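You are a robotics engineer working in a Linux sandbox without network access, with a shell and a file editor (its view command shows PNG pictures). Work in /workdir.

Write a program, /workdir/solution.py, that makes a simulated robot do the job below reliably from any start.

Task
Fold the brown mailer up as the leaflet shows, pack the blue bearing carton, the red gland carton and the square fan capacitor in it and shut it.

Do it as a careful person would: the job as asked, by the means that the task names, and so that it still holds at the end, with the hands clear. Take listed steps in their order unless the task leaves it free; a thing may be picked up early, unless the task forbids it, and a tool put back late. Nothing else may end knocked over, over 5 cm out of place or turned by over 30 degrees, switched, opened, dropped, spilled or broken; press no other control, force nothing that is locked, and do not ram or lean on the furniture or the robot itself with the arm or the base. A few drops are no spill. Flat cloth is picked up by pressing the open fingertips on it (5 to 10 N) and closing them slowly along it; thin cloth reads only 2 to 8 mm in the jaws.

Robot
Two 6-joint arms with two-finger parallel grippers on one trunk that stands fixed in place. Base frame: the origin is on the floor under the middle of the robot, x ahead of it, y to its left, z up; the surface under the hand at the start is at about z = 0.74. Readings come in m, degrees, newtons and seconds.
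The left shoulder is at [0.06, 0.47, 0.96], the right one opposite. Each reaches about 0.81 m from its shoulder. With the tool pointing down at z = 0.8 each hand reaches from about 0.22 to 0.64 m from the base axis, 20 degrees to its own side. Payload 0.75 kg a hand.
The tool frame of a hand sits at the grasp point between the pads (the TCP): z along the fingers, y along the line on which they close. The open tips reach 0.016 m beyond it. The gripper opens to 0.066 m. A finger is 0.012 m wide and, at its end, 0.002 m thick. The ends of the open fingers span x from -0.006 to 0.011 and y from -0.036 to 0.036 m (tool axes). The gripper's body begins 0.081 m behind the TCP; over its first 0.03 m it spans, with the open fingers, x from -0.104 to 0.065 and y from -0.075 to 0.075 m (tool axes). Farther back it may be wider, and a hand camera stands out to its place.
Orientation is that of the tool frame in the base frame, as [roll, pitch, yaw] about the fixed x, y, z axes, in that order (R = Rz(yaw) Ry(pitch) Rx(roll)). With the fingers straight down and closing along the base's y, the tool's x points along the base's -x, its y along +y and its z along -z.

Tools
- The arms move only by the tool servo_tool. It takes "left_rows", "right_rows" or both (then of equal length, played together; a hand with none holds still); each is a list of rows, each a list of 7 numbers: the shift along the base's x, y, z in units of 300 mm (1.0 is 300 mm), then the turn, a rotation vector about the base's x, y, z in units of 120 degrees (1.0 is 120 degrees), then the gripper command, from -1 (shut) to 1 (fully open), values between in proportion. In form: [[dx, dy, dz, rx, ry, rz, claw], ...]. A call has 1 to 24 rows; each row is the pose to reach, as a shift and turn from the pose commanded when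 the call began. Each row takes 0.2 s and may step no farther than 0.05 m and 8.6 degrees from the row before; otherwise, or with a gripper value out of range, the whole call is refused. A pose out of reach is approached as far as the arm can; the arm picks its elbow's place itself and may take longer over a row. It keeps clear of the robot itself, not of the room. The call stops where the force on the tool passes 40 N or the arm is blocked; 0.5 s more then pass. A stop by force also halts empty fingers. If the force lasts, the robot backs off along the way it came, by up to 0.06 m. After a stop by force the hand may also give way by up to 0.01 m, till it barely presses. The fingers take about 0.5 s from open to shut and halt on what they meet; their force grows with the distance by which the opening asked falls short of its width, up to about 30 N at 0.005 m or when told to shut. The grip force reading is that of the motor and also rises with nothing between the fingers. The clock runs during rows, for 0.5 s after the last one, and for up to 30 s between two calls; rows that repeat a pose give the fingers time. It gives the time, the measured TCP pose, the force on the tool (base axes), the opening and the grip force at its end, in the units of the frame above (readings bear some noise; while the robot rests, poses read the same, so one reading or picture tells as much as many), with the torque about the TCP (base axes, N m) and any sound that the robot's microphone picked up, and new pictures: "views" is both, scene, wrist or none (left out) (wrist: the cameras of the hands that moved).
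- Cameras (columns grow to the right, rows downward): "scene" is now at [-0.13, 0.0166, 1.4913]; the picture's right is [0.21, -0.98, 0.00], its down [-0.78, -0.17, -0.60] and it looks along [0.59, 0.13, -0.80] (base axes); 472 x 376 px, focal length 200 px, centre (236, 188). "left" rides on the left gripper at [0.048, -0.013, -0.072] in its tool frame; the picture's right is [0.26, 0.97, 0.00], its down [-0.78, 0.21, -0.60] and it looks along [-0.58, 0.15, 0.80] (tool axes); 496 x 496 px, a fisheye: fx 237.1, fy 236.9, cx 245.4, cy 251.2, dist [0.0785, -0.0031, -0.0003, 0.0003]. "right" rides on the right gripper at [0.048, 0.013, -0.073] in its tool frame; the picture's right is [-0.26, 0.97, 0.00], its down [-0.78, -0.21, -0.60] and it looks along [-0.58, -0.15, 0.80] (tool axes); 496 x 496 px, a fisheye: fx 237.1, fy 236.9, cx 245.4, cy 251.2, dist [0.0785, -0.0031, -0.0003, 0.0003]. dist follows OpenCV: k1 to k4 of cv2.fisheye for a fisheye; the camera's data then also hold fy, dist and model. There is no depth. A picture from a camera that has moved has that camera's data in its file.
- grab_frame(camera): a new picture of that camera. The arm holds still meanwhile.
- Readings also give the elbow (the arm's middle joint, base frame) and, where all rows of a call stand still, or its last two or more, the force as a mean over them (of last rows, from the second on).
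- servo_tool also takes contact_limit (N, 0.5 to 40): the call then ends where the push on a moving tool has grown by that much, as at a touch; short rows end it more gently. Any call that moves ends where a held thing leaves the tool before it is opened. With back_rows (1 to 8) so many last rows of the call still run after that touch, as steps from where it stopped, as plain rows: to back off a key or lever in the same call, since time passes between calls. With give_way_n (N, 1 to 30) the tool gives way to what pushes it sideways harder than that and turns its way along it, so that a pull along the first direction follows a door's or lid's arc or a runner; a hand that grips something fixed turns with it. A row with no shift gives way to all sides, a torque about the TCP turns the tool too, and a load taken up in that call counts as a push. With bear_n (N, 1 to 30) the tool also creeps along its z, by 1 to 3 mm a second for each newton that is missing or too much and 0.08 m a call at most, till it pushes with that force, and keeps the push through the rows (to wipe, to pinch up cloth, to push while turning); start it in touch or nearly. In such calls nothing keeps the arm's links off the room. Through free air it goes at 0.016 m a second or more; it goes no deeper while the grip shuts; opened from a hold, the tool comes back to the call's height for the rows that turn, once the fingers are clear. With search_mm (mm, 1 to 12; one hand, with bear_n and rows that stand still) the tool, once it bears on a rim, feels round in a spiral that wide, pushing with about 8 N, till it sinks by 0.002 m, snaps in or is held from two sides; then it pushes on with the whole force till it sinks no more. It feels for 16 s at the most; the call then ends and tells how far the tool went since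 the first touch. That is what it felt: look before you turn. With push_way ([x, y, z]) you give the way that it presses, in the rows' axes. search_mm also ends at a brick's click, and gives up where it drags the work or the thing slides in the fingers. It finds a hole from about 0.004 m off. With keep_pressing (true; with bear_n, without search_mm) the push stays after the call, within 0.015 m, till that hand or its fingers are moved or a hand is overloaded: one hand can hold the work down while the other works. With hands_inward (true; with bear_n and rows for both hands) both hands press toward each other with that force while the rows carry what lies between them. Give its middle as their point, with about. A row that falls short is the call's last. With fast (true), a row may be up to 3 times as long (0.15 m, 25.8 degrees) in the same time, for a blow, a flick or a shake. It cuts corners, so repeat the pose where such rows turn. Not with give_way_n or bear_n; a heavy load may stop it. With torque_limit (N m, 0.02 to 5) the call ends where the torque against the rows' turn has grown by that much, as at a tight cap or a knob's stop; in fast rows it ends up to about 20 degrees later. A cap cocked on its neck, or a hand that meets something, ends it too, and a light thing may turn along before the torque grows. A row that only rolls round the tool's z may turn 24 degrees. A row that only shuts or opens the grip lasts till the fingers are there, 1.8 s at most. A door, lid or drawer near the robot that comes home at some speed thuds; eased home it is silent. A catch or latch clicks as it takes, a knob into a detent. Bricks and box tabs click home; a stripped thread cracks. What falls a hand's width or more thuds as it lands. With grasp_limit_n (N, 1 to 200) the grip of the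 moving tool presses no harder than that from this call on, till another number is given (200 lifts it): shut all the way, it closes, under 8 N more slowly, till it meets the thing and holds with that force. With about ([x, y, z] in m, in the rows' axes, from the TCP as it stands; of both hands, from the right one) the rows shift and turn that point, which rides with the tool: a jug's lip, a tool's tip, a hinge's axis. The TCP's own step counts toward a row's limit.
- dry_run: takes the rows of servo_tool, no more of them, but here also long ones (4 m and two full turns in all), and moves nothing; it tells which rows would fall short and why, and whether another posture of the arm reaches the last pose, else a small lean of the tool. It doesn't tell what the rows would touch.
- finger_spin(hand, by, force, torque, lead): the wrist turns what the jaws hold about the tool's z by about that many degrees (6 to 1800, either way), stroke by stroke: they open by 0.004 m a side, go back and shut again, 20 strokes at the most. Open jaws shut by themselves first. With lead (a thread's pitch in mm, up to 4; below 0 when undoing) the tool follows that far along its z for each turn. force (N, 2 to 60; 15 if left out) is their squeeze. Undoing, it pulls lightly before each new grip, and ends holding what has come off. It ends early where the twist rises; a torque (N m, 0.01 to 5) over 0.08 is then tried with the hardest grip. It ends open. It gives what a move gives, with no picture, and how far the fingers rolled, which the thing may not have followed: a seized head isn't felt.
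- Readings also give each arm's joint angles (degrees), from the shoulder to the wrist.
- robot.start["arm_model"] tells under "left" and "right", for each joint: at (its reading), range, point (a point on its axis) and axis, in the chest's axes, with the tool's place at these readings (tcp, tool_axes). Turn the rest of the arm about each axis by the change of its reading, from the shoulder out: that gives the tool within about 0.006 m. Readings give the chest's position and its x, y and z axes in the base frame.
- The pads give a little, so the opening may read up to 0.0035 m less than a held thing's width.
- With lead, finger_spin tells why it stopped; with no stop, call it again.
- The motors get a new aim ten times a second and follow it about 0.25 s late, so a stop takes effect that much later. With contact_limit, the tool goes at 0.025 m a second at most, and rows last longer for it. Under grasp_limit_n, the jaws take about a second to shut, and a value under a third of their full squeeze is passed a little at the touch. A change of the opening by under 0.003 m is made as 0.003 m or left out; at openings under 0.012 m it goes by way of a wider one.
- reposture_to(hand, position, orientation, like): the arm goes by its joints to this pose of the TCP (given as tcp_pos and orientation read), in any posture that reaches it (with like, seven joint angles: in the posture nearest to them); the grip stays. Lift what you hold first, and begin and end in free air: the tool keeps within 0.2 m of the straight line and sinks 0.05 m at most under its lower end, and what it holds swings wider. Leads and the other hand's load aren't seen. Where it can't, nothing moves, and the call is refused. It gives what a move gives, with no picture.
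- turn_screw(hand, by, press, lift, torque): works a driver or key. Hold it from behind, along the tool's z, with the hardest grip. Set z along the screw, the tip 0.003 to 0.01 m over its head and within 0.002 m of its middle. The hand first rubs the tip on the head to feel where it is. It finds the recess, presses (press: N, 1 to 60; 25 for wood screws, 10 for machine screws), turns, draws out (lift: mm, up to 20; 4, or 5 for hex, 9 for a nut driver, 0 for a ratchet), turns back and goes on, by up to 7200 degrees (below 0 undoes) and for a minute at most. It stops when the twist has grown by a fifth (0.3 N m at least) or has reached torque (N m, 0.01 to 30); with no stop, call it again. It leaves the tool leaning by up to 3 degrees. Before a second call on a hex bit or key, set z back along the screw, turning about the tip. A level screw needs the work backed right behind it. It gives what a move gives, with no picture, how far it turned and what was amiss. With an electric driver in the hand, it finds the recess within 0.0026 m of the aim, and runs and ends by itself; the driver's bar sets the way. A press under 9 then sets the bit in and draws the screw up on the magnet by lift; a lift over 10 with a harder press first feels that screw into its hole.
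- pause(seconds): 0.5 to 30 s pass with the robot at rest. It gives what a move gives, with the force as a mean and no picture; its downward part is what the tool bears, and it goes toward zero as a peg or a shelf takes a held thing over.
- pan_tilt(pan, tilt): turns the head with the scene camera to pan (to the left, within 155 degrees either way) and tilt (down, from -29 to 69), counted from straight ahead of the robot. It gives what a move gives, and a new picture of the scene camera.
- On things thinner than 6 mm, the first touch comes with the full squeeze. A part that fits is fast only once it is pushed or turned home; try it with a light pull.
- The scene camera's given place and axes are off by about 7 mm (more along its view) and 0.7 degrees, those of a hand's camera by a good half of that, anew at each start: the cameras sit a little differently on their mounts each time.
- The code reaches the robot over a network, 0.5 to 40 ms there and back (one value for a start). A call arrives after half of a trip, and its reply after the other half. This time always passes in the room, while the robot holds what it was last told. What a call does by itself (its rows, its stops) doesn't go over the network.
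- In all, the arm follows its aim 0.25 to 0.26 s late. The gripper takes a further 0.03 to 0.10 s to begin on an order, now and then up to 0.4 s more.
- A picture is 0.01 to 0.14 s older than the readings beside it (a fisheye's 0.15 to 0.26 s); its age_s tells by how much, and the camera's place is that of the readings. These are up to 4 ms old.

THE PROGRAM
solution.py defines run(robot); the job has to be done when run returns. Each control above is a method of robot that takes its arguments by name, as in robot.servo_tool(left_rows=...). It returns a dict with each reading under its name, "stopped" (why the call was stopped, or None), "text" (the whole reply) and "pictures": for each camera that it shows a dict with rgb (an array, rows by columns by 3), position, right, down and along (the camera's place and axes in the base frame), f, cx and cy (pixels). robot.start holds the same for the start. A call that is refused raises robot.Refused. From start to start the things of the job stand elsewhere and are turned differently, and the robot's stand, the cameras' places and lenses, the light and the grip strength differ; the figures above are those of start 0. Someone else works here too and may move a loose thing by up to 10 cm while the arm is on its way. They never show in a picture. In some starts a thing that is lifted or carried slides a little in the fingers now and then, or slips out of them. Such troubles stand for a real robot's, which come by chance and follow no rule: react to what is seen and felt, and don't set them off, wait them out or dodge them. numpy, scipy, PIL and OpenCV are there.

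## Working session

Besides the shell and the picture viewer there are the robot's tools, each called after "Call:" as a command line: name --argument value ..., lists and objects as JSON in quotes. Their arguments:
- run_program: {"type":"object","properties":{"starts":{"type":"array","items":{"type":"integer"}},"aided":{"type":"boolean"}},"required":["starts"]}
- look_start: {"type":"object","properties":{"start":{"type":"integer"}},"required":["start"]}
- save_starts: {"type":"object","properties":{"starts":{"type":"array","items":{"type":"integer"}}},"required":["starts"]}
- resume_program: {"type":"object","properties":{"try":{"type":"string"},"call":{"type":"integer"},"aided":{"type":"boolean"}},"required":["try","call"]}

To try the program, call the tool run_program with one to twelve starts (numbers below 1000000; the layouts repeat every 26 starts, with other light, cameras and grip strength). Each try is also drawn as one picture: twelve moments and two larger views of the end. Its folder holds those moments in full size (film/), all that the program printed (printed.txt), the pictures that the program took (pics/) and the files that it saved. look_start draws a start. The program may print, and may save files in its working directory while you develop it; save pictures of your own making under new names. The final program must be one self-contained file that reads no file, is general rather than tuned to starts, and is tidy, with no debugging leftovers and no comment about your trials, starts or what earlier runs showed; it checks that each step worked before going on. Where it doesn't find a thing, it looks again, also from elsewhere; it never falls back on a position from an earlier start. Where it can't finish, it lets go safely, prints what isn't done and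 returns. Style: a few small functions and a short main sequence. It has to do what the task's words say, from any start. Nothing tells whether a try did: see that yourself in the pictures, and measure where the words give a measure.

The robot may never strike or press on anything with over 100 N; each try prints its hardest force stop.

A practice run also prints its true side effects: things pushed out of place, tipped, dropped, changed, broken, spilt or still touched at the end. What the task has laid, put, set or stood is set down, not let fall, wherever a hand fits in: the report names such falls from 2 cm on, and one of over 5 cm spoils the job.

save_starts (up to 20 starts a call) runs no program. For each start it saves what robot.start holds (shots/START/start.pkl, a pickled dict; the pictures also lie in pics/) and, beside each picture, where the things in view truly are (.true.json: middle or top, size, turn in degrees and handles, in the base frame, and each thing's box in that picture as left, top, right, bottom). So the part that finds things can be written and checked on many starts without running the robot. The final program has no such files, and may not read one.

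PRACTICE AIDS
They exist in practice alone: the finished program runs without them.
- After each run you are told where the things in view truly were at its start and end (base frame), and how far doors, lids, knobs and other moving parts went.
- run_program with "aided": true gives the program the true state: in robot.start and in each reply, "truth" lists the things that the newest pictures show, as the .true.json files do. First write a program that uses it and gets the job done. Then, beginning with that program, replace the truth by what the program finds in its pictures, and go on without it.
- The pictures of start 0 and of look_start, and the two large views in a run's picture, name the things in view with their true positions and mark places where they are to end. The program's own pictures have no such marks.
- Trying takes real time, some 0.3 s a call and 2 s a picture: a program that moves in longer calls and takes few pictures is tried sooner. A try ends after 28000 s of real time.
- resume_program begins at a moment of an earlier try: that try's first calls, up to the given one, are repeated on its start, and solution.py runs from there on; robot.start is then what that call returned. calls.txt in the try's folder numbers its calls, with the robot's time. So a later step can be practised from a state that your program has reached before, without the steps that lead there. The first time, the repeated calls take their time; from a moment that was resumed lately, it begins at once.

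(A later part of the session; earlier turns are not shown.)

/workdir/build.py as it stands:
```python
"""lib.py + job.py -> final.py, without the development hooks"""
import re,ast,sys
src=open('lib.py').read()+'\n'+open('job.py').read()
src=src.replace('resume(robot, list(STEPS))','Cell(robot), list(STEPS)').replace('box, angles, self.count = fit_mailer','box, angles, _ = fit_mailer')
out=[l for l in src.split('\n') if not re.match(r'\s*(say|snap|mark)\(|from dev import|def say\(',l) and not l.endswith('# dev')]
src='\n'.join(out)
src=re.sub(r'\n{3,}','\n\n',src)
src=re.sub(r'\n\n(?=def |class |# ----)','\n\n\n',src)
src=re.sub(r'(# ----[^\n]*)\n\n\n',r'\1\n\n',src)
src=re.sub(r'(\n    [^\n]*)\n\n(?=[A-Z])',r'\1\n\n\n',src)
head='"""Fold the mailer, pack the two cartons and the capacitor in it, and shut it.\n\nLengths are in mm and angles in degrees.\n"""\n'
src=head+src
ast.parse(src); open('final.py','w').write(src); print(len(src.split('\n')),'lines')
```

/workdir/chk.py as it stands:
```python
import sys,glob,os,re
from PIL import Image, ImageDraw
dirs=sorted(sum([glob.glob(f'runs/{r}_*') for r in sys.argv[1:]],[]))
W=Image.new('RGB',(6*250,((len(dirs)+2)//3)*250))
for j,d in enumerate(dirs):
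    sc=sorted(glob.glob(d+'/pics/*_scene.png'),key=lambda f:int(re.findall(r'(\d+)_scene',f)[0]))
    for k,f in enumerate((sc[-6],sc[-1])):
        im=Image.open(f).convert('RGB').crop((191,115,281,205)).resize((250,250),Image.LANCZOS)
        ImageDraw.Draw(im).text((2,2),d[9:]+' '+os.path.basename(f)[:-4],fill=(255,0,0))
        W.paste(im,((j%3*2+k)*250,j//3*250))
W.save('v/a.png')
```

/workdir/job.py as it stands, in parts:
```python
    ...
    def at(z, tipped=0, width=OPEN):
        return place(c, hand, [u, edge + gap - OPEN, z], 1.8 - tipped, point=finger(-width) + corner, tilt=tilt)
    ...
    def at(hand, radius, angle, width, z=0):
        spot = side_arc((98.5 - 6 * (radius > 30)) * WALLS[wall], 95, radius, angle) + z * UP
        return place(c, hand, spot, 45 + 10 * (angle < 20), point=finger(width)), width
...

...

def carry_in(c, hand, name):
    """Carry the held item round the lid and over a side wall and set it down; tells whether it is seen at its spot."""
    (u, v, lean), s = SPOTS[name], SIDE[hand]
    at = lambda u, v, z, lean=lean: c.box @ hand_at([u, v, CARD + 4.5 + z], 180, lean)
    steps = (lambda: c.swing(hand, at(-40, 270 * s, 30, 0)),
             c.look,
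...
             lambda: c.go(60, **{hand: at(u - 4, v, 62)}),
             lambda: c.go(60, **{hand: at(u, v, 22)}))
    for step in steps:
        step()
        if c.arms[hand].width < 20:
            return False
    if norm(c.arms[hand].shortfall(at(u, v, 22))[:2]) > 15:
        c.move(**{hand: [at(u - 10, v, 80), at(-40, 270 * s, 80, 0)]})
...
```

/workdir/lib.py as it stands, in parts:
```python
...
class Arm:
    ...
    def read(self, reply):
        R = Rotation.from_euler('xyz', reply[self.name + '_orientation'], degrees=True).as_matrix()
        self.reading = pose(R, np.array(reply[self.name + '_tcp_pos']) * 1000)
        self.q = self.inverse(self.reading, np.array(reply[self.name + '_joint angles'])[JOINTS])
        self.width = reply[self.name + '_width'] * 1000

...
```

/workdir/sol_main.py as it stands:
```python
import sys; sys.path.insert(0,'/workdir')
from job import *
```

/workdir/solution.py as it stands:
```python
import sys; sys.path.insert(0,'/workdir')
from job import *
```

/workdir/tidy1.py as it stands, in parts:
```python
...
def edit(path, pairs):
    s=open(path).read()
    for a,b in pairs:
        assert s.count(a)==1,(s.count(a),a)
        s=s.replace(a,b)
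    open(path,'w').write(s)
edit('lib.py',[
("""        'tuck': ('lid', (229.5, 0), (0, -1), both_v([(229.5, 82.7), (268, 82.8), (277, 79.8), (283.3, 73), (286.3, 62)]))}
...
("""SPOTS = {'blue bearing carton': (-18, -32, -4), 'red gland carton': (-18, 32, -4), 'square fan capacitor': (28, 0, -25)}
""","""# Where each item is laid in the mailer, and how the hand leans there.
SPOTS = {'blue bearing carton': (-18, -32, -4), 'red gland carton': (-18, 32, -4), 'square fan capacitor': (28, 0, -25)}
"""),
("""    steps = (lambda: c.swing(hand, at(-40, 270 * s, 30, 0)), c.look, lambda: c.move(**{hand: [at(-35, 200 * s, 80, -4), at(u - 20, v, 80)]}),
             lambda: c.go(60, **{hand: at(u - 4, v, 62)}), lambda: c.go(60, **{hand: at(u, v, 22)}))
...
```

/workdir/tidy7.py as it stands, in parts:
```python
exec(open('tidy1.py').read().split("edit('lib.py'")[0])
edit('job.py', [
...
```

Call:
resume_program --try "086_start7817" --call 627 --aided true

```text
start 7817: the program ran to its end; ended at 965 s after 3 calls; force stops 0; side effects: spares bearing is still touched; picture: runs/087_start7817/film.png
truly, at the start (base frame, m): brown mailer middle [0.381, 0.173, 0.741], turned -77.0 degrees; blue bearing carton middle [0.329, 0.432, 0.748], turned -94.0 degrees; brown mailer inside top [0.385, 0.173, 0.743], turned -77.0 degrees; red gland carton middle [0.428, 0.552, 0.749], turned -177.0 degrees; square fan capacitor middle [0.345, -0.214, 0.748], turned -128.0 degrees; brown mailer left inner wall middle [0.335, 0.366, 0.741], turned to 0.0 degrees (shut 90.0, open 0.0); brown mailer right front ear middle [0.324, 0.036, 0.741], turned to -0.0 degrees (shut 90.0, open 0.0); brown mailer left wall top middle [0.342, 0.333, 0.741], turned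 to 0.0 degrees (shut 90.0, open 0.0); brown mailer right wall top middle [0.419, 0.012, 0.741], turned to 0.0 degrees (shut 90.0, open 0.0); brown mailer right outer wall middle [0.411, 0.046, 0.741], turned to -0.0 degrees (shut 90.0, open 0.0); brown mailer left front ear middle [0.269, 0.269, 0.741], turned to -0.0 degrees (shut 90.0, open 0.0); brown mailer right inner wall middle [0.427, -0.021, 0.741], turned to 0.0 degrees (shut 90.0, open 0.0); brown mailer left outer wall middle [0.351, 0.299, 0.741], turned to -0.0 degrees (shut 90.0, open 0.0); brown mailer right back ear middle [0.493, 0.076, 0.741], turned to 0.0 degrees (shut 90.0, open 0.0); brown mailer front wall middle [0.295, 0.152, 0.741], turned to 0.0 degrees (shut 90.0, open 0.0); brown mailer left back ear middle [0.437, 0.309, 0.741], turned to 0.0 degrees (shut 90.0, open 0.0)
truly, at the end (base frame, m): brown mailer middle [0.358, -0.002, 0.741], turned -87.0 degrees; blue bearing carton middle [0.331, -0.032, 0.774], turned 92.0 degrees; brown mailer inside top [0.362, -0.001, 0.743], turned -87.0 degrees; square fan capacitor middle [0.405, -0.441, 0.748], turned -124.0 degrees; brown mailer front wall middle [0.301, -0.004, 0.773], turned to 90.0 degrees (shut 90.0, open 0.0); brown mailer right inner wall middle [0.362, -0.093, 0.773], turned to 86.2 degrees (shut 90.0, open 0.0); brown mailer right wall top middle [0.362, -0.097, 0.804], turned to 93.1 degrees (shut 90.0, open 0.0); brown mailer right outer wall middle [0.362, -0.1, 0.773], turned to 89.6 degrees (shut 90.0, open 0.0); brown mailer right back ear middle [0.394, -0.095, 0.772], turned to 89.5 degrees (shut 90.0, open 0.0); brown mailer back wall middle [0.414, 0.001, 0.773], turned to 89.4 degrees (shut 90.0, open 0.0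); brown mailer lid middle [0.415, 0.001, 0.859], turned to -0.2 degrees (shut 90.0, open 0.0); brown mailer left inner wall middle [0.353, 0.09, 0.774], turned to 94.9 degrees (shut 90.0, open 0.0); brown mailer left front ear middle [0.322, 0.092, 0.772], turned to 89.5 degrees (shut 90.0, open 0.0); brown mailer left wall top middle [0.353, 0.094, 0.805], turned to 84.4 degrees (shut 90.0, open 0.0); brown mailer left outer wall middle [0.353, 0.097, 0.773], turned to 89.6 degrees (shut 90.0, open 0.0); brown mailer left back ear middle [0.385, 0.095, 0.772], turned to 89.5 degrees (shut 90.0, open 0.0)
truly, parts that move: brown mailer left inner wall turns from 90 (shut) to 0 (open) degrees: 0 at the start, 0 to 111 on the way, 94.9 at the end; brown mailer right front ear turns from 90 (shut) to 0 (open) degrees: -0 at the start, -75.6 to 172 on the way, 89.5 at the end; brown mailer left wall top turns from 90 (shut) to 0 (open) degrees: 0 at the start, -0.3 to 99.2 on the way, 84.4 at the end; brown mailer right wall top turns from 90 (shut) to 0 (open) degrees: 0 at the start, -0.7 to 99.5 on the way, 93.1 at the end; brown mailer right outer wall turns from 90 (shut) to 0 (open) degrees: -0 at the start, -0.1 to 90.5 on the way, 89.6 at the end; brown mailer left front ear turns from 90 (shut) to 0 (open) degrees: -0 at the start, -76.1 to 172 on the way, 89.5 at the end; brown mailer right inner wall turns from 90 (shut) to 0 (open) degrees: 0 at the start, 0 to 108.6 on the way, 86.2 at the end; brown mailer left outer wall turns from 90 (shut) to 0 (open) degrees: -0 at the start, -0.3 to 90.5 on the way, 89.6 at the end
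{'box': ([0.358, -0.002, 0.741], -87.0, 0), 'blue bearing carton': ([0.331, -0.032, 0.774], 92.0, 28), 'red gland carton': ([0.428, 0.552, 0.749], -177.0, 0), 'square fan capacitor': ([0.405, -0.441, 0.748], -124.0, 0), 'front wall': 90.0, 'right front ear': 89.5, 'right inner wall': 86.2, 'right wall top': 93.1, 'right outer wall': 89.6, 'right back ear': 89.5, 'back wall': 89.4, 'lid': -0.2, 'left inner wall': 94.9, 'left front ear': 89.5, 'left wall top': 84.4, 'left outer wall': 89.6, 'left back ear': 89.5}
left [0.3333, -0.029, 0.786] [-178.3, -4.3, 2.5] 0.0454 [-1.2, 2.1, -5.0]
right [0.3355, -0.4674, 0.9842] [-173.2, 0.6, -157.7] 0.0659 [2.4, -0.6, -1.6]
```

```bash
cd /workdir && cp final_085.py solution.py
```

```text
(no output)
```

```bash
cd /workdir && cmp solution.py final_085.py && cp job.py job_085.py && cat > tidy8.py <<'EOF'
exec(open('tidy1.py').read().split("edit('lib.py'")[0])
edit('job.py', [
("""# Where each item is laid in the mailer, and how the hand leans there.
SPOTS = {'blue bearing carton': (-18, -32, -4), 'red gland carton': (-18, 32, -4), 'square fan capacitor': (28, 0, -25)}
""",
"""# Where each item is laid in the mailer, leaving room for the tuck flap, and how the hand leans there.
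SPOTS = {'blue bearing carton': (-12, -32, -4), 'red gland carton': (-12, 32, -4), 'square fan capacitor': (31, 0, -25)}
"""),
("[at(-35, 200 * s, 80, -4), at(u - 20, v, 80)]", "[at(-35, 200 * s, 80, -4), at(u - 14, v, 80)]"),
])
EOF
python3 tidy8.py && diff job_085.py job.py; cp sol_main.py solution.py; RUN=063_start20 UNTIL=11 python3 fake.py s8 -v 2>&1 | tail -30; cp final_085.py solution.py
```

```text
570,571c570,571
< # Where each item is laid in the mailer, and how the hand leans there.
< SPOTS = {'blue bearing carton': (-18, -32, -4), 'red gland carton': (-18, 32, -4), 'square fan capacitor': (28, 0, -25)}
---
> # Where each item is laid in the mailer, leaving room for the tuck flap, and how the hand leans there.
> SPOTS = {'blue bearing carton': (-12, -32, -4), 'red gland carton': (-12, 32, -4), 'square fan capacitor': (31, 0, -25)}
579c579
<              lambda: c.move(**{hand: [at(-35, 200 * s, 80, -4), at(u - 20, v, 80)]}),
---
>              lambda: c.move(**{hand: [at(-35, 200 * s, 80, -4), at(u - 14, v, 80)]}),
  carry_in:596 {'l finger/right top': 6, 'l finger/right inner': 5}
MARK s9 25
  carry_in:596 {'l finger/left inner': 7}
MARK s10 49
  <lambda>:581 {'r fish/lid': 5}
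  carry_in:593 {'r fish/lid': 5}
  carry_in:593 {'r fish/lid': 5}
  carry_in:596 {'r fish/lid': 5}
  carry_in:597 {'r fish/lid': 6}
MARK s11 76
```

```bash
cd /workdir && python3 build.py && cp final.py final_088.py && cp final.py solution.py && diff final_085.py solution.py
```

```text
1591 lines
1344,1345c1344,1345
< # Where each item is laid in the mailer, and how the hand leans there.
< SPOTS = {'blue bearing carton': (-18, -32, -4), 'red gland carton': (-18, 32, -4), 'square fan capacitor': (28, 0, -25)}
---
> # Where each item is laid in the mailer, leaving room for the tuck flap, and how the hand leans there.
> SPOTS = {'blue bearing carton': (-12, -32, -4), 'red gland carton': (-12, 32, -4), 'square fan capacitor': (31, 0, -25)}
1354c1354
<              lambda: c.move(**{hand: [at(-35, 200 * s, 80, -4), at(u - 20, v, 80)]}),
---
>              lambda: c.move(**{hand: [at(-35, 200 * s, 80, -4), at(u - 14, v, 80)]}),
```

Call:
run_program --starts '[10417,10402,10421,10422,10423,10411]'

```text
start 10417: the program ran to its end; ended at 1399 s after 863 calls; force stops 0; side effects: none; picture: runs/088_start10417/film.png
truly, at the start (base frame, m): brown mailer middle [0.381, 0.173, 0.741], turned -77.0 degrees; blue bearing carton middle [0.329, 0.432, 0.748], turned -94.0 degrees; brown mailer inside top [0.385, 0.174, 0.743], turned -77.0 degrees; red gland carton middle [0.428, 0.552, 0.749], turned -177.0 degrees; square fan capacitor middle [0.345, -0.214, 0.748], turned -128.0 degrees; brown mailer right front ear middle [0.324, 0.036, 0.741], turned to -0.0 degrees (shut 90.0, open 0.0); brown mailer front wall middle [0.295, 0.152, 0.741], turned to 0.0 degrees (shut 90.0, open 0.0); brown mailer right outer wall middle [0.411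, 0.046, 0.741], turned to -0.0 degrees (shut 90.0, open 0.0); brown mailer right wall top middle [0.419, 0.012, 0.741], turned to 0.0 degrees (shut 90.0, open 0.0); brown mailer left inner wall middle [0.334, 0.366, 0.741], turned to 0.0 degrees (shut 90.0, open 0.0); brown mailer left wall top middle [0.342, 0.333, 0.741], turned to 0.0 degrees (shut 90.0, open 0.0); brown mailer right inner wall middle [0.427, -0.021, 0.741], turned to 0.0 degrees (shut 90.0, open 0.0); brown mailer left outer wall middle [0.35, 0.299, 0.741], turned to -0.0 degrees (shut 90.0, open 0.0); brown mailer left front ear middle [0.269, 0.269, 0.741], turned to -0.0 degrees (shut 90.0, open 0.0); brown mailer left back ear middle [0.437, 0.309, 0.741], turned to 0.0 degrees (shut 90.0, open 0.0); brown mailer right back ear middle [0.493, 0.076, 0.741], turned to 0.0 degrees (shut 90.0, open 0.0)
truly, at the end (base frame, m): blue motor stator middle [0.388, -0.69, 0.765], turned -90.0 degrees; drive end shield middle [0.315, -0.78, 0.779], turned -90.0 degrees; brown mailer left wall top middle [0.416, 0.106, 0.805], turned to 82.8 degrees (shut 90.0, open 0.0); brown mailer left outer wall middle [0.416, 0.109, 0.773], turned to 89.6 degrees (shut 90.0, open 0.0); brown mailer right wall top middle [0.411, -0.084, 0.805], turned to 82.1 degrees (shut 90.0, open 0.0); brown mailer left inner wall middle [0.416, 0.102, 0.774], turned to 96.5 degrees (shut 90.0, open 0.0); brown mailer left lid wing middle [0.417, 0.098, 0.779], turned to 89.0 degrees (shut 90.0, open 0.0); brown mailer right outer wall middle [0.411, -0.088, 0.773], turned to 89.6 degrees (shut 90.0, open 0.0); brown mailer right inner wall middle [0.411, -0.081, 0.774], turned to 97.2 degrees (shut 90.0, open 0.0); little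 yellow capacitor middle [0.495, -0.81, 0.762], turned -90.0 degrees
truly, parts that move: brown mailer right front ear turns from 90 (shut) to 0 (open) degrees: -0 at the start, -76.4 to 172 on the way, 89.5 at the end; brown mailer front wall turns from 90 (shut) to 0 (open) degrees: 0 at the start, 0 to 161.7 on the way, 89.2 at the end; brown mailer right outer wall turns from 90 (shut) to 0 (open) degrees: -0 at the start, -0.2 to 90.4 on the way, 89.6 at the end; brown mailer right wall top turns from 90 (shut) to 0 (open) degrees: 0 at the start, -0.1 to 99.3 on the way, 82.1 at the end; brown mailer left inner wall turns from 90 (shut) to 0 (open) degrees: 0 at the start, 0 to 113.3 on the way, 96.5 at the end; brown mailer left wall top turns from 90 (shut) to 0 (open) degrees: 0 at the start, -0.5 to 98.7 on the way, 82.8 at the end; brown mailer right inner wall turns from 90 (shut) to 0 (open) degrees: 0 at the start, 0 to 113.4 on the way, 97.2 at the end; brown mailer left outer wall turns from 90 (shut) to 0 (open) degrees: -0 at the start, -0.2 to 90.5 on the way, 89.6 at the end

start 10402: the program ran to its end; ended at 1382 s after 847 calls; force stops 0; side effects: none; picture: runs/088_start10402/film.png
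truly, at the start (base frame, m): brown mailer middle [0.265, 0.025, 0.741], turned -108.0 degrees; blue bearing carton middle [0.446, 0.383, 0.748], turned -71.0 degrees; brown mailer inside top [0.269, 0.024, 0.743], turned -108.0 degrees; red gland carton middle [0.489, 0.257, 0.749], turned -172.0 degrees; square fan capacitor middle [0.387, -0.239, 0.748], turned -104.0 degrees; brown mailer back wall middle [0.349, -0.003, 0.741], turned to -0.0 degrees (shut 90.0, open 0.0); brown mailer right back ear middle [0.31, -0.116, 0.741], turned to 0.0 degrees (shut 90.0, open 0.0); brown mailer lid middle [0.431, -0.03, 0.741], turned to -0.0 degrees (shut 90.0, open 0.0); brown mailer left inner wall middle [0.328, 0.214, 0.741], turned to 0.0 degrees (shut 90.0, open 0.0); brown mailer right lid wing middle [0.397, -0.135, 0.741], turned to 0.0 degrees (shut 90.0, open 0.0); brown mailer left wall top middle [0.317, 0.181, 0.741], turned to 0.0 degrees (shut 90.0, open 0.0); brown mailer right outer wall middle [0.224, -0.098, 0.741], turned to -0.0 degrees (shut 90.0, open 0.0); brown mailer right wall top middle [0.213, -0.132, 0.741], turned to 0.0 degrees (shut 90.0, open 0.0); brown mailer left outer wall middle [0.306, 0.148, 0.741], turned to -0.0 degrees (shut 90.0, open 0.0); brown mailer tuck flap middle [0.51, -0.056, 0.741], turned to -0.0 degrees (shut 90.0, open 0.0); brown mailer left back ear middle [0.385, 0.112, 0.741], turned to 0.0 degrees (shut 90.0, open 0.0)
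truly, at the end (base frame, m): blue motor stator middle [0.338, -0.74, 0.765], turned -90.0 degrees; brown mailer left wall top middle [0.417, 0.1, 0.805], turned to 85.5 degrees (shut 90.0, open 0.0); brown mailer right wall top middle [0.407, -0.09, 0.805], turned to 83.7 degrees (shut 90.0, open 0.0); brown mailer left outer wall middle [0.417, 0.104, 0.773], turned to 89.6 degrees (shut 90.0, open 0.0); brown mailer left inner wall middle [0.417, 0.096, 0.774], turned to 93.8 degrees (shut 90.0, open 0.0); brown mailer left lid wing middle [0.418, 0.092, 0.779], turned to 89.0 degrees (shut 90.0, open 0.0); brown mailer right outer wall middle [0.407, -0.093, 0.773], turned to 89.6 degrees (shut 90.0, open 0.0); brown mailer right inner wall middle [0.407, -0.086, 0.774], turned to 95.7 degrees (shut 90.0, open 0.0); drive end shield middle [0.265, -0.83, 0.779], turned -90.0 degrees
truly, parts that move: brown mailer back wall turns from 90 (shut) to 0 (open) degrees: -0 at the start, -0.1 to 101.7 on the way, 91.1 at the end; brown mailer right back ear turns from 90 (shut) to 0 (open) degrees: 0 at the start, -34.2 to 168.1 on the way, 89.5 at the end; brown mailer lid turns from 90 (shut) to 0 (open) degrees: -0 at the start, -0.4 to 91.3 on the way, 91.3 at the end; brown mailer left inner wall turns from 90 (shut) to 0 (open) degrees: 0 at the start, 0 to 110.5 on the way, 93.8 at the end; brown mailer right lid wing turns from 90 (shut) to 0 (open) degrees: 0 at the start, -5.1 to 96.1 on the way, 89 at the end; brown mailer left wall top turns from 90 (shut) to 0 (open) degrees: 0 at the start, -0.2 to 98.7 on the way, 85.5 at the end; brown mailer right outer wall turns from 90 (shut) to 0 (open) degrees: -0 at the start, -0.2 to 90.4 on the way, 89.6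 at the end; brown mailer right wall top turns from 90 (shut) to 0 (open) degrees: 0 at the start, -0.2 to 99.4 on the way, 83.7 at the end

start 10421: the program ran to its end; ended at 1439 s after 908 calls; force stops 0; side effects: none; picture: runs/088_start10421/film.png
truly, at the start (base frame, m): brown mailer middle [0.423, 0.192, 0.741], turned -66.0 degrees; blue bearing carton middle [0.458, 0.404, 0.748], turned -55.0 degrees; brown mailer inside top [0.427, 0.194, 0.743], turned -66.0 degrees; red gland carton middle [0.311, 0.487, 0.749], turned 20.0 degrees; square fan capacitor middle [0.506, -0.108, 0.748], turned 58.0 degrees; brown mailer right front ear middle [0.392, 0.047, 0.741], turned to -0.0 degrees (shut 90.0, open 0.0); brown mailer left inner wall middle [0.343, 0.374, 0.741], turned to 0.0 degrees (shut 90.0, open 0.0); brown mailer front wall middle [0.343, 0.157, 0.741], turned to 0.0 degrees (shut 90.0, open 0.0); brown mailer left wall top middle [0.357, 0.343, 0.741], turned to 0.0 degrees (shut 90.0, open 0.0); brown mailer left outer wall middle [0.371, 0.311, 0.741], turned to -0.0 degrees (shut 90.0, open 0.0); brown mailer right outer wall middle [0.475, 0.073, 0.741], turned to -0.0 degrees (shut 90.0, open 0.0); brown mailer right wall top middle [0.489, 0.041, 0.741], turned to 0.0 degrees (shut 90.0, open 0.0); brown mailer left back ear middle [0.454, 0.337, 0.741], turned to 0.0 degrees (shut 90.0, open 0.0); brown mailer right inner wall middle [0.503, 0.01, 0.741], turned to 0.0 degrees (shut 90.0, open 0.0); brown mailer left front ear middle [0.295, 0.267, 0.741], turned to -0.0 degrees (shut 90.0, open 0.0); brown mailer left lid wing middle [0.539, 0.363, 0.741], turned to 0.0 degrees (shut 90.0, open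 0.0)
truly, at the end (base frame, m): blue motor stator middle [0.388, -0.69, 0.765], turned -90.0 degrees; drive end shield middle [0.315, -0.78, 0.779], turned -90.0 degrees; brown mailer left wall top middle [0.412, 0.105, 0.805], turned to 88.5 degrees (shut 90.0, open 0.0); brown mailer right wall top middle [0.409, -0.085, 0.805], turned to 83.8 degrees (shut 90.0, open 0.0); brown mailer left outer wall middle [0.412, 0.108, 0.773], turned to 89.6 degrees (shut 90.0, open 0.0); brown mailer left lid wing middle [0.413, 0.097, 0.779], turned to 89.0 degrees (shut 90.0, open 0.0); brown mailer right outer wall middle [0.409, -0.089, 0.773], turned to 89.6 degrees (shut 90.0, open 0.0); brown mailer right inner wall middle [0.409, -0.082, 0.774], turned to 95.5 degrees (shut 90.0, open 0.0); little yellow capacitor middle [0.495, -0.81, 0.762], turned -90.0 degrees
truly, parts that move: brown mailer right front ear turns from 90 (shut) to 0 (open) degrees: -0 at the start, -76.8 to 172 on the way, 89.5 at the end; brown mailer left inner wall turns from 90 (shut) to 0 (open) degrees: 0 at the start, 0 to 110.3 on the way, 90.9 at the end; brown mailer front wall turns from 90 (shut) to 0 (open) degrees: 0 at the start, 0 to 161.6 on the way, 89.2 at the end; brown mailer left wall top turns from 90 (shut) to 0 (open) degrees: 0 at the start, -0.1 to 98.1 on the way, 88.5 at the end; brown mailer left outer wall turns from 90 (shut) to 0 (open) degrees: -0 at the start, -0.4 to 90.7 on the way, 89.6 at the end; brown mailer right outer wall turns from 90 (shut) to 0 (open) degrees: -0 at the start, -0.2 to 90.5 on the way, 89.6 at the end; brown mailer right wall top turns from 90 (shut) to 0 (open) degrees: 0 at the start, -0.1 to 99.6 on the way, 83.8 at the end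; brown mailer left back ear turns from 90 (shut) to 0 (open) degrees: 0 at the start, -38.1 to 166.1 on the way, 89.5 at the end

start 10422: the program ran to its end; ended at 1347 s after 827 calls; force stops 0; side effects: none; picture: runs/088_start10422/film.png
truly, at the start (base frame, m): brown mailer middle [0.375, 0.1, 0.741], turned -65.0 degrees; blue bearing carton middle [0.43, 0.307, 0.748], turned 164.0 degrees; brown mailer inside top [0.379, 0.101, 0.743], turned -65.0 degrees; red gland carton middle [0.518, 0.362, 0.749], turned -30.0 degrees; square fan capacitor middle [0.42, -0.347, 0.748], turned -22.0 degrees; brown mailer left inner wall middle [0.292, 0.281, 0.741], turned to 0.0 degrees (shut 90.0, open 0.0); brown mailer left wall top middle [0.306, 0.249, 0.741], turned to 0.0 degrees (shut 90.0, open 0.0); brown mailer left back ear middle [0.404, 0.245, 0.741], turned to 0.0 degrees (shut 90.0, open 0.0); brown mailer left outer wall middle [0.321, 0.218, 0.741], turned to -0.0 degrees (shut 90.0, open 0.0); brown mailer right front ear middle [0.347, -0.046, 0.741], turned to -0.0 degrees (shut 90.0, open 0.0); brown mailer left lid wing middle [0.488, 0.273, 0.741], turned to 0.0 degrees (shut 90.0, open 0.0); brown mailer left front ear middle [0.246, 0.172, 0.741], turned to -0.0 degrees (shut 90.0, open 0.0); brown mailer front wall middle [0.296, 0.063, 0.741], turned to 0.0 degrees (shut 90.0, open 0.0); brown mailer right outer wall middle [0.43, -0.018, 0.741], turned to -0.0 degrees (shut 90.0, open 0.0); brown mailer back wall middle [0.455, 0.137, 0.741], turned to -0.0 degrees (shut 90.0, open 0.0); brown mailer right wall top middle [0.444, -0.05, 0.741], turned to 0.0 degrees (shut 90.0, open 0.0)
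truly, at the end (base frame, m): brown mailer left wall top middle [0.42, 0.106, 0.805], turned to 86.8 degrees (shut 90.0, open 0.0); blue motor stator middle [0.438, -0.79, 0.765], turned -90.0 degrees; brown mailer left outer wall middle [0.42, 0.11, 0.773], turned to 89.6 degrees (shut 90.0, open 0.0); brown mailer right wall top middle [0.421, -0.084, 0.804], turned to 91.4 degrees (shut 90.0, open 0.0); brown mailer left inner wall middle [0.42, 0.103, 0.774], turned to 92.6 degrees (shut 90.0, open 0.0); brown mailer left lid wing middle [0.421, 0.099, 0.779], turned to 89.0 degrees (shut 90.0, open 0.0); brown mailer right outer wall middle [0.421, -0.087, 0.773], turned to 89.6 degrees (shut 90.0, open 0.0); brown mailer right inner wall middle [0.421, -0.08, 0.773], turned to 87.9 degrees (shut 90.0, open 0.0)
truly, parts that move: brown mailer left inner wall turns from 90 (shut) to 0 (open) degrees: 0 at the start, 0 to 107.1 on the way, 92.6 at the end; brown mailer left wall top turns from 90 (shut) to 0 (open) degrees: 0 at the start, -0.3 to 98.3 on the way, 86.8 at the end; brown mailer left back ear turns from 90 (shut) to 0 (open) degrees: 0 at the start, -33.5 to 172 on the way, 89.5 at the end; brown mailer left outer wall turns from 90 (shut) to 0 (open) degrees: -0 at the start, -0.2 to 90.5 on the way, 89.6 at the end; brown mailer right front ear turns from 90 (shut) to 0 (open) degrees: -0 at the start, -75.7 to 172 on the way, 89.5 at the end; brown mailer left lid wing turns from 90 (shut) to 0 (open) degrees: 0 at the start, 0 to 94.6 on the way, 89 at the end; brown mailer left front ear turns from 90 (shut) to 0 (open) degrees: -0 at the start, -75.5 to 172 on the way, 89.5 at the end; brown mailer front wall turns from 90 (shut) to 0 (open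) degrees: 0 at the start, -0.1 to 161.6 on the way, 89.2 at the end

start 10423: the program ran to its end; ended at 1291 s after 784 calls; force stops 0; side effects: none; picture: runs/088_start10423/film.png
truly, at the start (base frame, m): brown mailer middle [0.271, -0.032, 0.741], turned -71.0 degrees; blue bearing carton middle [0.464, 0.179, 0.748], turned 84.0 degrees; brown mailer inside top [0.275, -0.03, 0.743], turned -71.0 degrees; red gland carton middle [0.238, 0.244, 0.749], turned -76.0 degrees; square fan capacitor middle [0.253, -0.364, 0.748], turned -37.0 degrees; brown mailer right outer wall middle [0.312, -0.155, 0.741], turned to -0.0 degrees (shut 90.0, open 0.0); brown mailer right back ear middle [0.391, -0.117, 0.741], turned to 0.0 degrees (shut 90.0, open 0.0); brown mailer right wall top middle [0.324, -0.188, 0.741], turned to 0.0 degrees (shut 90.0, open 0.0); brown mailer right inner wall middle [0.335, -0.22, 0.741], turned to 0.0 degrees (shut 90.0, open 0.0); brown mailer back wall middle [0.354, -0.003, 0.741], turned to -0.0 degrees (shut 90.0, open 0.0); brown mailer right front ear middle [0.227, -0.173, 0.741], turned to -0.0 degrees (shut 90.0, open 0.0); brown mailer left back ear middle [0.315, 0.11, 0.741], turned to 0.0 degrees (shut 90.0, open 0.0); brown mailer right lid wing middle [0.472, -0.08, 0.741], turned to 0.0 degrees (shut 90.0, open 0.0); brown mailer left lid wing middle [0.401, 0.129, 0.741], turned to 0.0 degrees (shut 90.0, open 0.0); brown mailer front wall middle [0.188, -0.06, 0.741], turned to 0.0 degrees (shut 90.0, open 0.0); brown mailer left wall top middle [0.218, 0.125, 0.741], turned to 0.0 degrees (shut 90.0, open 0.0)
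truly, at the end (base frame, m): brown mailer left wall top middle [0.419, 0.103, 0.805], turned to 84.3 degrees (shut 90.0, open 0.0); brown mailer left outer wall middle [0.42, 0.106, 0.773], turned to 89.6 degrees (shut 90.0, open 0.0); brown mailer right wall top middle [0.414, -0.087, 0.804], turned to 93.8 degrees (shut 90.0, open 0.0); brown mailer left lid wing middle [0.42, 0.095, 0.779], turned to 89.0 degrees (shut 90.0, open 0.0); brown mailer right outer wall middle [0.414, -0.091, 0.773], turned to 89.6 degrees (shut 90.0, open 0.0); brown mailer right inner wall middle [0.414, -0.083, 0.773], turned to 85.6 degrees (shut 90.0, open 0.0); blue motor stator middle [0.338, -0.84, 0.765], turned -90.0 degrees
truly, parts that move: brown mailer right outer wall turns from 90 (shut) to 0 (open) degrees: -0 at the start, -0.3 to 90.5 on the way, 89.6 at the end; brown mailer right back ear turns from 90 (shut) to 0 (open) degrees: 0 at the start, -42.3 to 172 on the way, 89.5 at the end; brown mailer right wall top turns from 90 (shut) to 0 (open) degrees: 0 at the start, -0.1 to 99.3 on the way, 93.8 at the end; brown mailer right inner wall turns from 90 (shut) to 0 (open) degrees: 0 at the start, 0 to 110.8 on the way, 85.6 at the end; brown mailer back wall turns from 90 (shut) to 0 (open) degrees: -0 at the start, -0.2 to 150.4 on the way, 90.9 at the end; brown mailer right front ear turns from 90 (shut) to 0 (open) degrees: -0 at the start, -75.9 to 172 on the way, 89.5 at the end; brown mailer left back ear turns from 90 (shut) to 0 (open) degrees: 0 at the start, -33 to 166.9 on the way, 89.5 at the end; brown mailer right lid wing turns from 90 (shut) to 0 (open) degrees: 0 at the start, -8.3 to 95.3 on the way, 89 at the end

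start 10411: the program ran to its end; ended at 1359 s after 826 calls; force stops 1, the hardest at 40 N; side effects: none; picture: runs/088_start10411/film.png
truly, at the start (base frame, m): brown mailer middle [0.318, 0.008, 0.741], turned -100.0 degrees; blue bearing carton middle [0.398, 0.419, 0.748], turned 154.0 degrees; brown mailer inside top [0.322, 0.007, 0.743], turned -100.0 degrees; red gland carton middle [0.505, 0.319, 0.749], turned 122.0 degrees; square fan capacitor middle [0.366, -0.311, 0.748], turned -84.0 degrees; brown mailer back wall middle [0.405, -0.008, 0.741], turned to -0.0 degrees (shut 90.0, open 0.0); brown mailer right back ear middle [0.382, -0.125, 0.741], turned to 0.0 degrees (shut 90.0, open 0.0); brown mailer right outer wall middle [0.295, -0.12, 0.741], turned to -0.0 degrees (shut 90.0, open 0.0); brown mailer right wall top middle [0.289, -0.154, 0.741], turned to 0.0 degrees (shut 90.0, open 0.0); brown mailer front wall middle [0.232, 0.024, 0.741], turned to 0.0 degrees (shut 90.0, open 0.0); brown mailer lid middle [0.49, -0.023, 0.741], turned to -0.0 degrees (shut 90.0, open 0.0); brown mailer right lid wing middle [0.47, -0.132, 0.741], turned to 0.0 degrees (shut 90.0, open 0.0); brown mailer right front ear middle [0.211, -0.094, 0.741], turned to -0.0 degrees (shut 90.0, open 0.0); brown mailer right inner wall middle [0.282, -0.188, 0.741], turned to 0.0 degrees (shut 90.0, open 0.0); brown mailer left back ear middle [0.425, 0.111, 0.741], turned to 0.0 degrees (shut 90.0, open 0.0); brown mailer left outer wall middle [0.341, 0.136, 0.741], turned to -0.0 degrees (shut 90.0, open 0.0)
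truly, at the end (base frame, m): blue motor stator middle [0.388, -0.79, 0.765], turned -90.0 degrees; brown mailer left wall top middle [0.425, 0.101, 0.805], turned to 89.4 degrees (shut 90.0, open 0.0); brown mailer left outer wall middle [0.425, 0.104, 0.773], turned to 89.6 degrees (shut 90.0, open 0.0); brown mailer right wall top middle [0.423, -0.089, 0.804], turned to 93.3 degrees (shut 90.0, open 0.0); brown mailer left lid wing middle [0.426, 0.093, 0.779], turned to 89.0 degrees (shut 90.0, open 0.0); brown mailer right outer wall middle [0.423, -0.093, 0.773], turned to 89.6 degrees (shut 90.0, open 0.0); brown mailer right inner wall middle [0.423, -0.086, 0.773], turned to 86.0 degrees (shut 90.0, open 0.0)
truly, parts that move: brown mailer back wall turns from 90 (shut) to 0 (open) degrees: -0 at the start, -0.1 to 103.2 on the way, 90.9 at the end; brown mailer right back ear turns from 90 (shut) to 0 (open) degrees: 0 at the start, -34.1 to 172 on the way, 89.5 at the end; brown mailer right outer wall turns from 90 (shut) to 0 (open) degrees: -0 at the start, -0.2 to 90.5 on the way, 89.6 at the end; brown mailer right wall top turns from 90 (shut) to 0 (open) degrees: 0 at the start, -0.1 to 99.5 on the way, 93.3 at the end; brown mailer front wall turns from 90 (shut) to 0 (open) degrees: 0 at the start, -0.2 to 161.2 on the way, 89.4 at the end; brown mailer lid turns from 90 (shut) to 0 (open) degrees: -0 at the start, -0.2 to 91.5 on the way, 91.5 at the end; brown mailer right lid wing turns from 90 (shut) to 0 (open) degrees: 0 at the start, -2.7 to 94.7 on the way, 89 at the end; brown mailer right front ear turns from 90 (shut) to 0 (open) degrees: -0 at the start, -75.9 to 172 on the way, 89.5 at the end
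```

```bash
cd /workdir && cat runs/088_*/printed.txt; python3 chk.py 088
```

```text
(no output)
```

View /workdir/v/a.png

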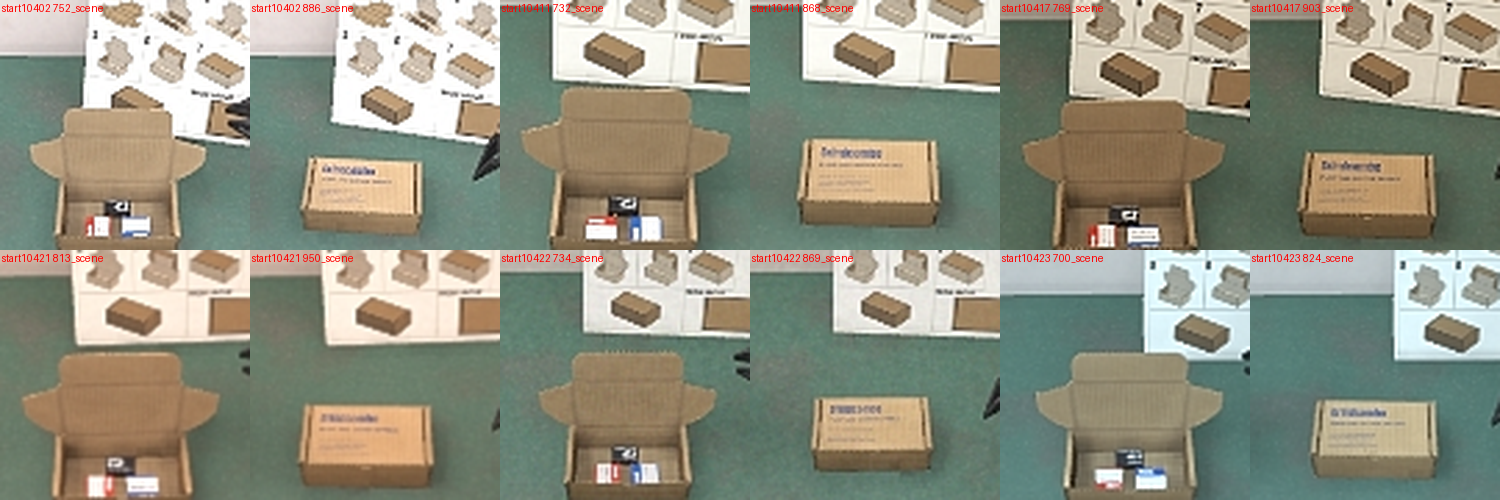

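```bash
cd /workdir && cmp solution.py runs/088_start10411/solution.py && cmp solution.py final_088.py && echo identical && python3 -m py_compile solution.py && grep -nE "^(import|from) " solution.py; grep -nE "open\(|pickle|truth|say\(|snap\(|mark\(|UNTIL|print\(" solution.py; tail -16 solution.py
```

```text
identical
5:import re
7:import cv2
8:import numpy as np
9:from scipy.optimize import least_squares
10:from scipy.spatial.transform import Rotation
1589:        print(f'Stopped because {trouble}. Not done:', ', '.join(name for name, _ in steps))
         ('raise the back wall', fold_back), ('raise the front wall', fold_front),
         ('fold the left side', fold_left), ('fold the right side', fold_right), ('seat the side walls', finish_tray),
         *[(f'pack the {name}', lambda c, name=name: pack(c, name)) for name in SPOTS],
         ('bend the tuck flap', bend_tuck), ('fold the wings in', fold_wings), ('shut the lid', shut_lid)]


def run(robot):
    c, steps = Cell(robot), list(STEPS)
    try:
        while steps:
            steps[0][1](c)
            steps.pop(0)
        withdraw(c)
    except (Stuck, ValueError, robot.Refused) as trouble:
        print(f'Stopped because {trouble}. Not done:', ', '.join(name for name, _ in steps))
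        stand_clear(c)
```

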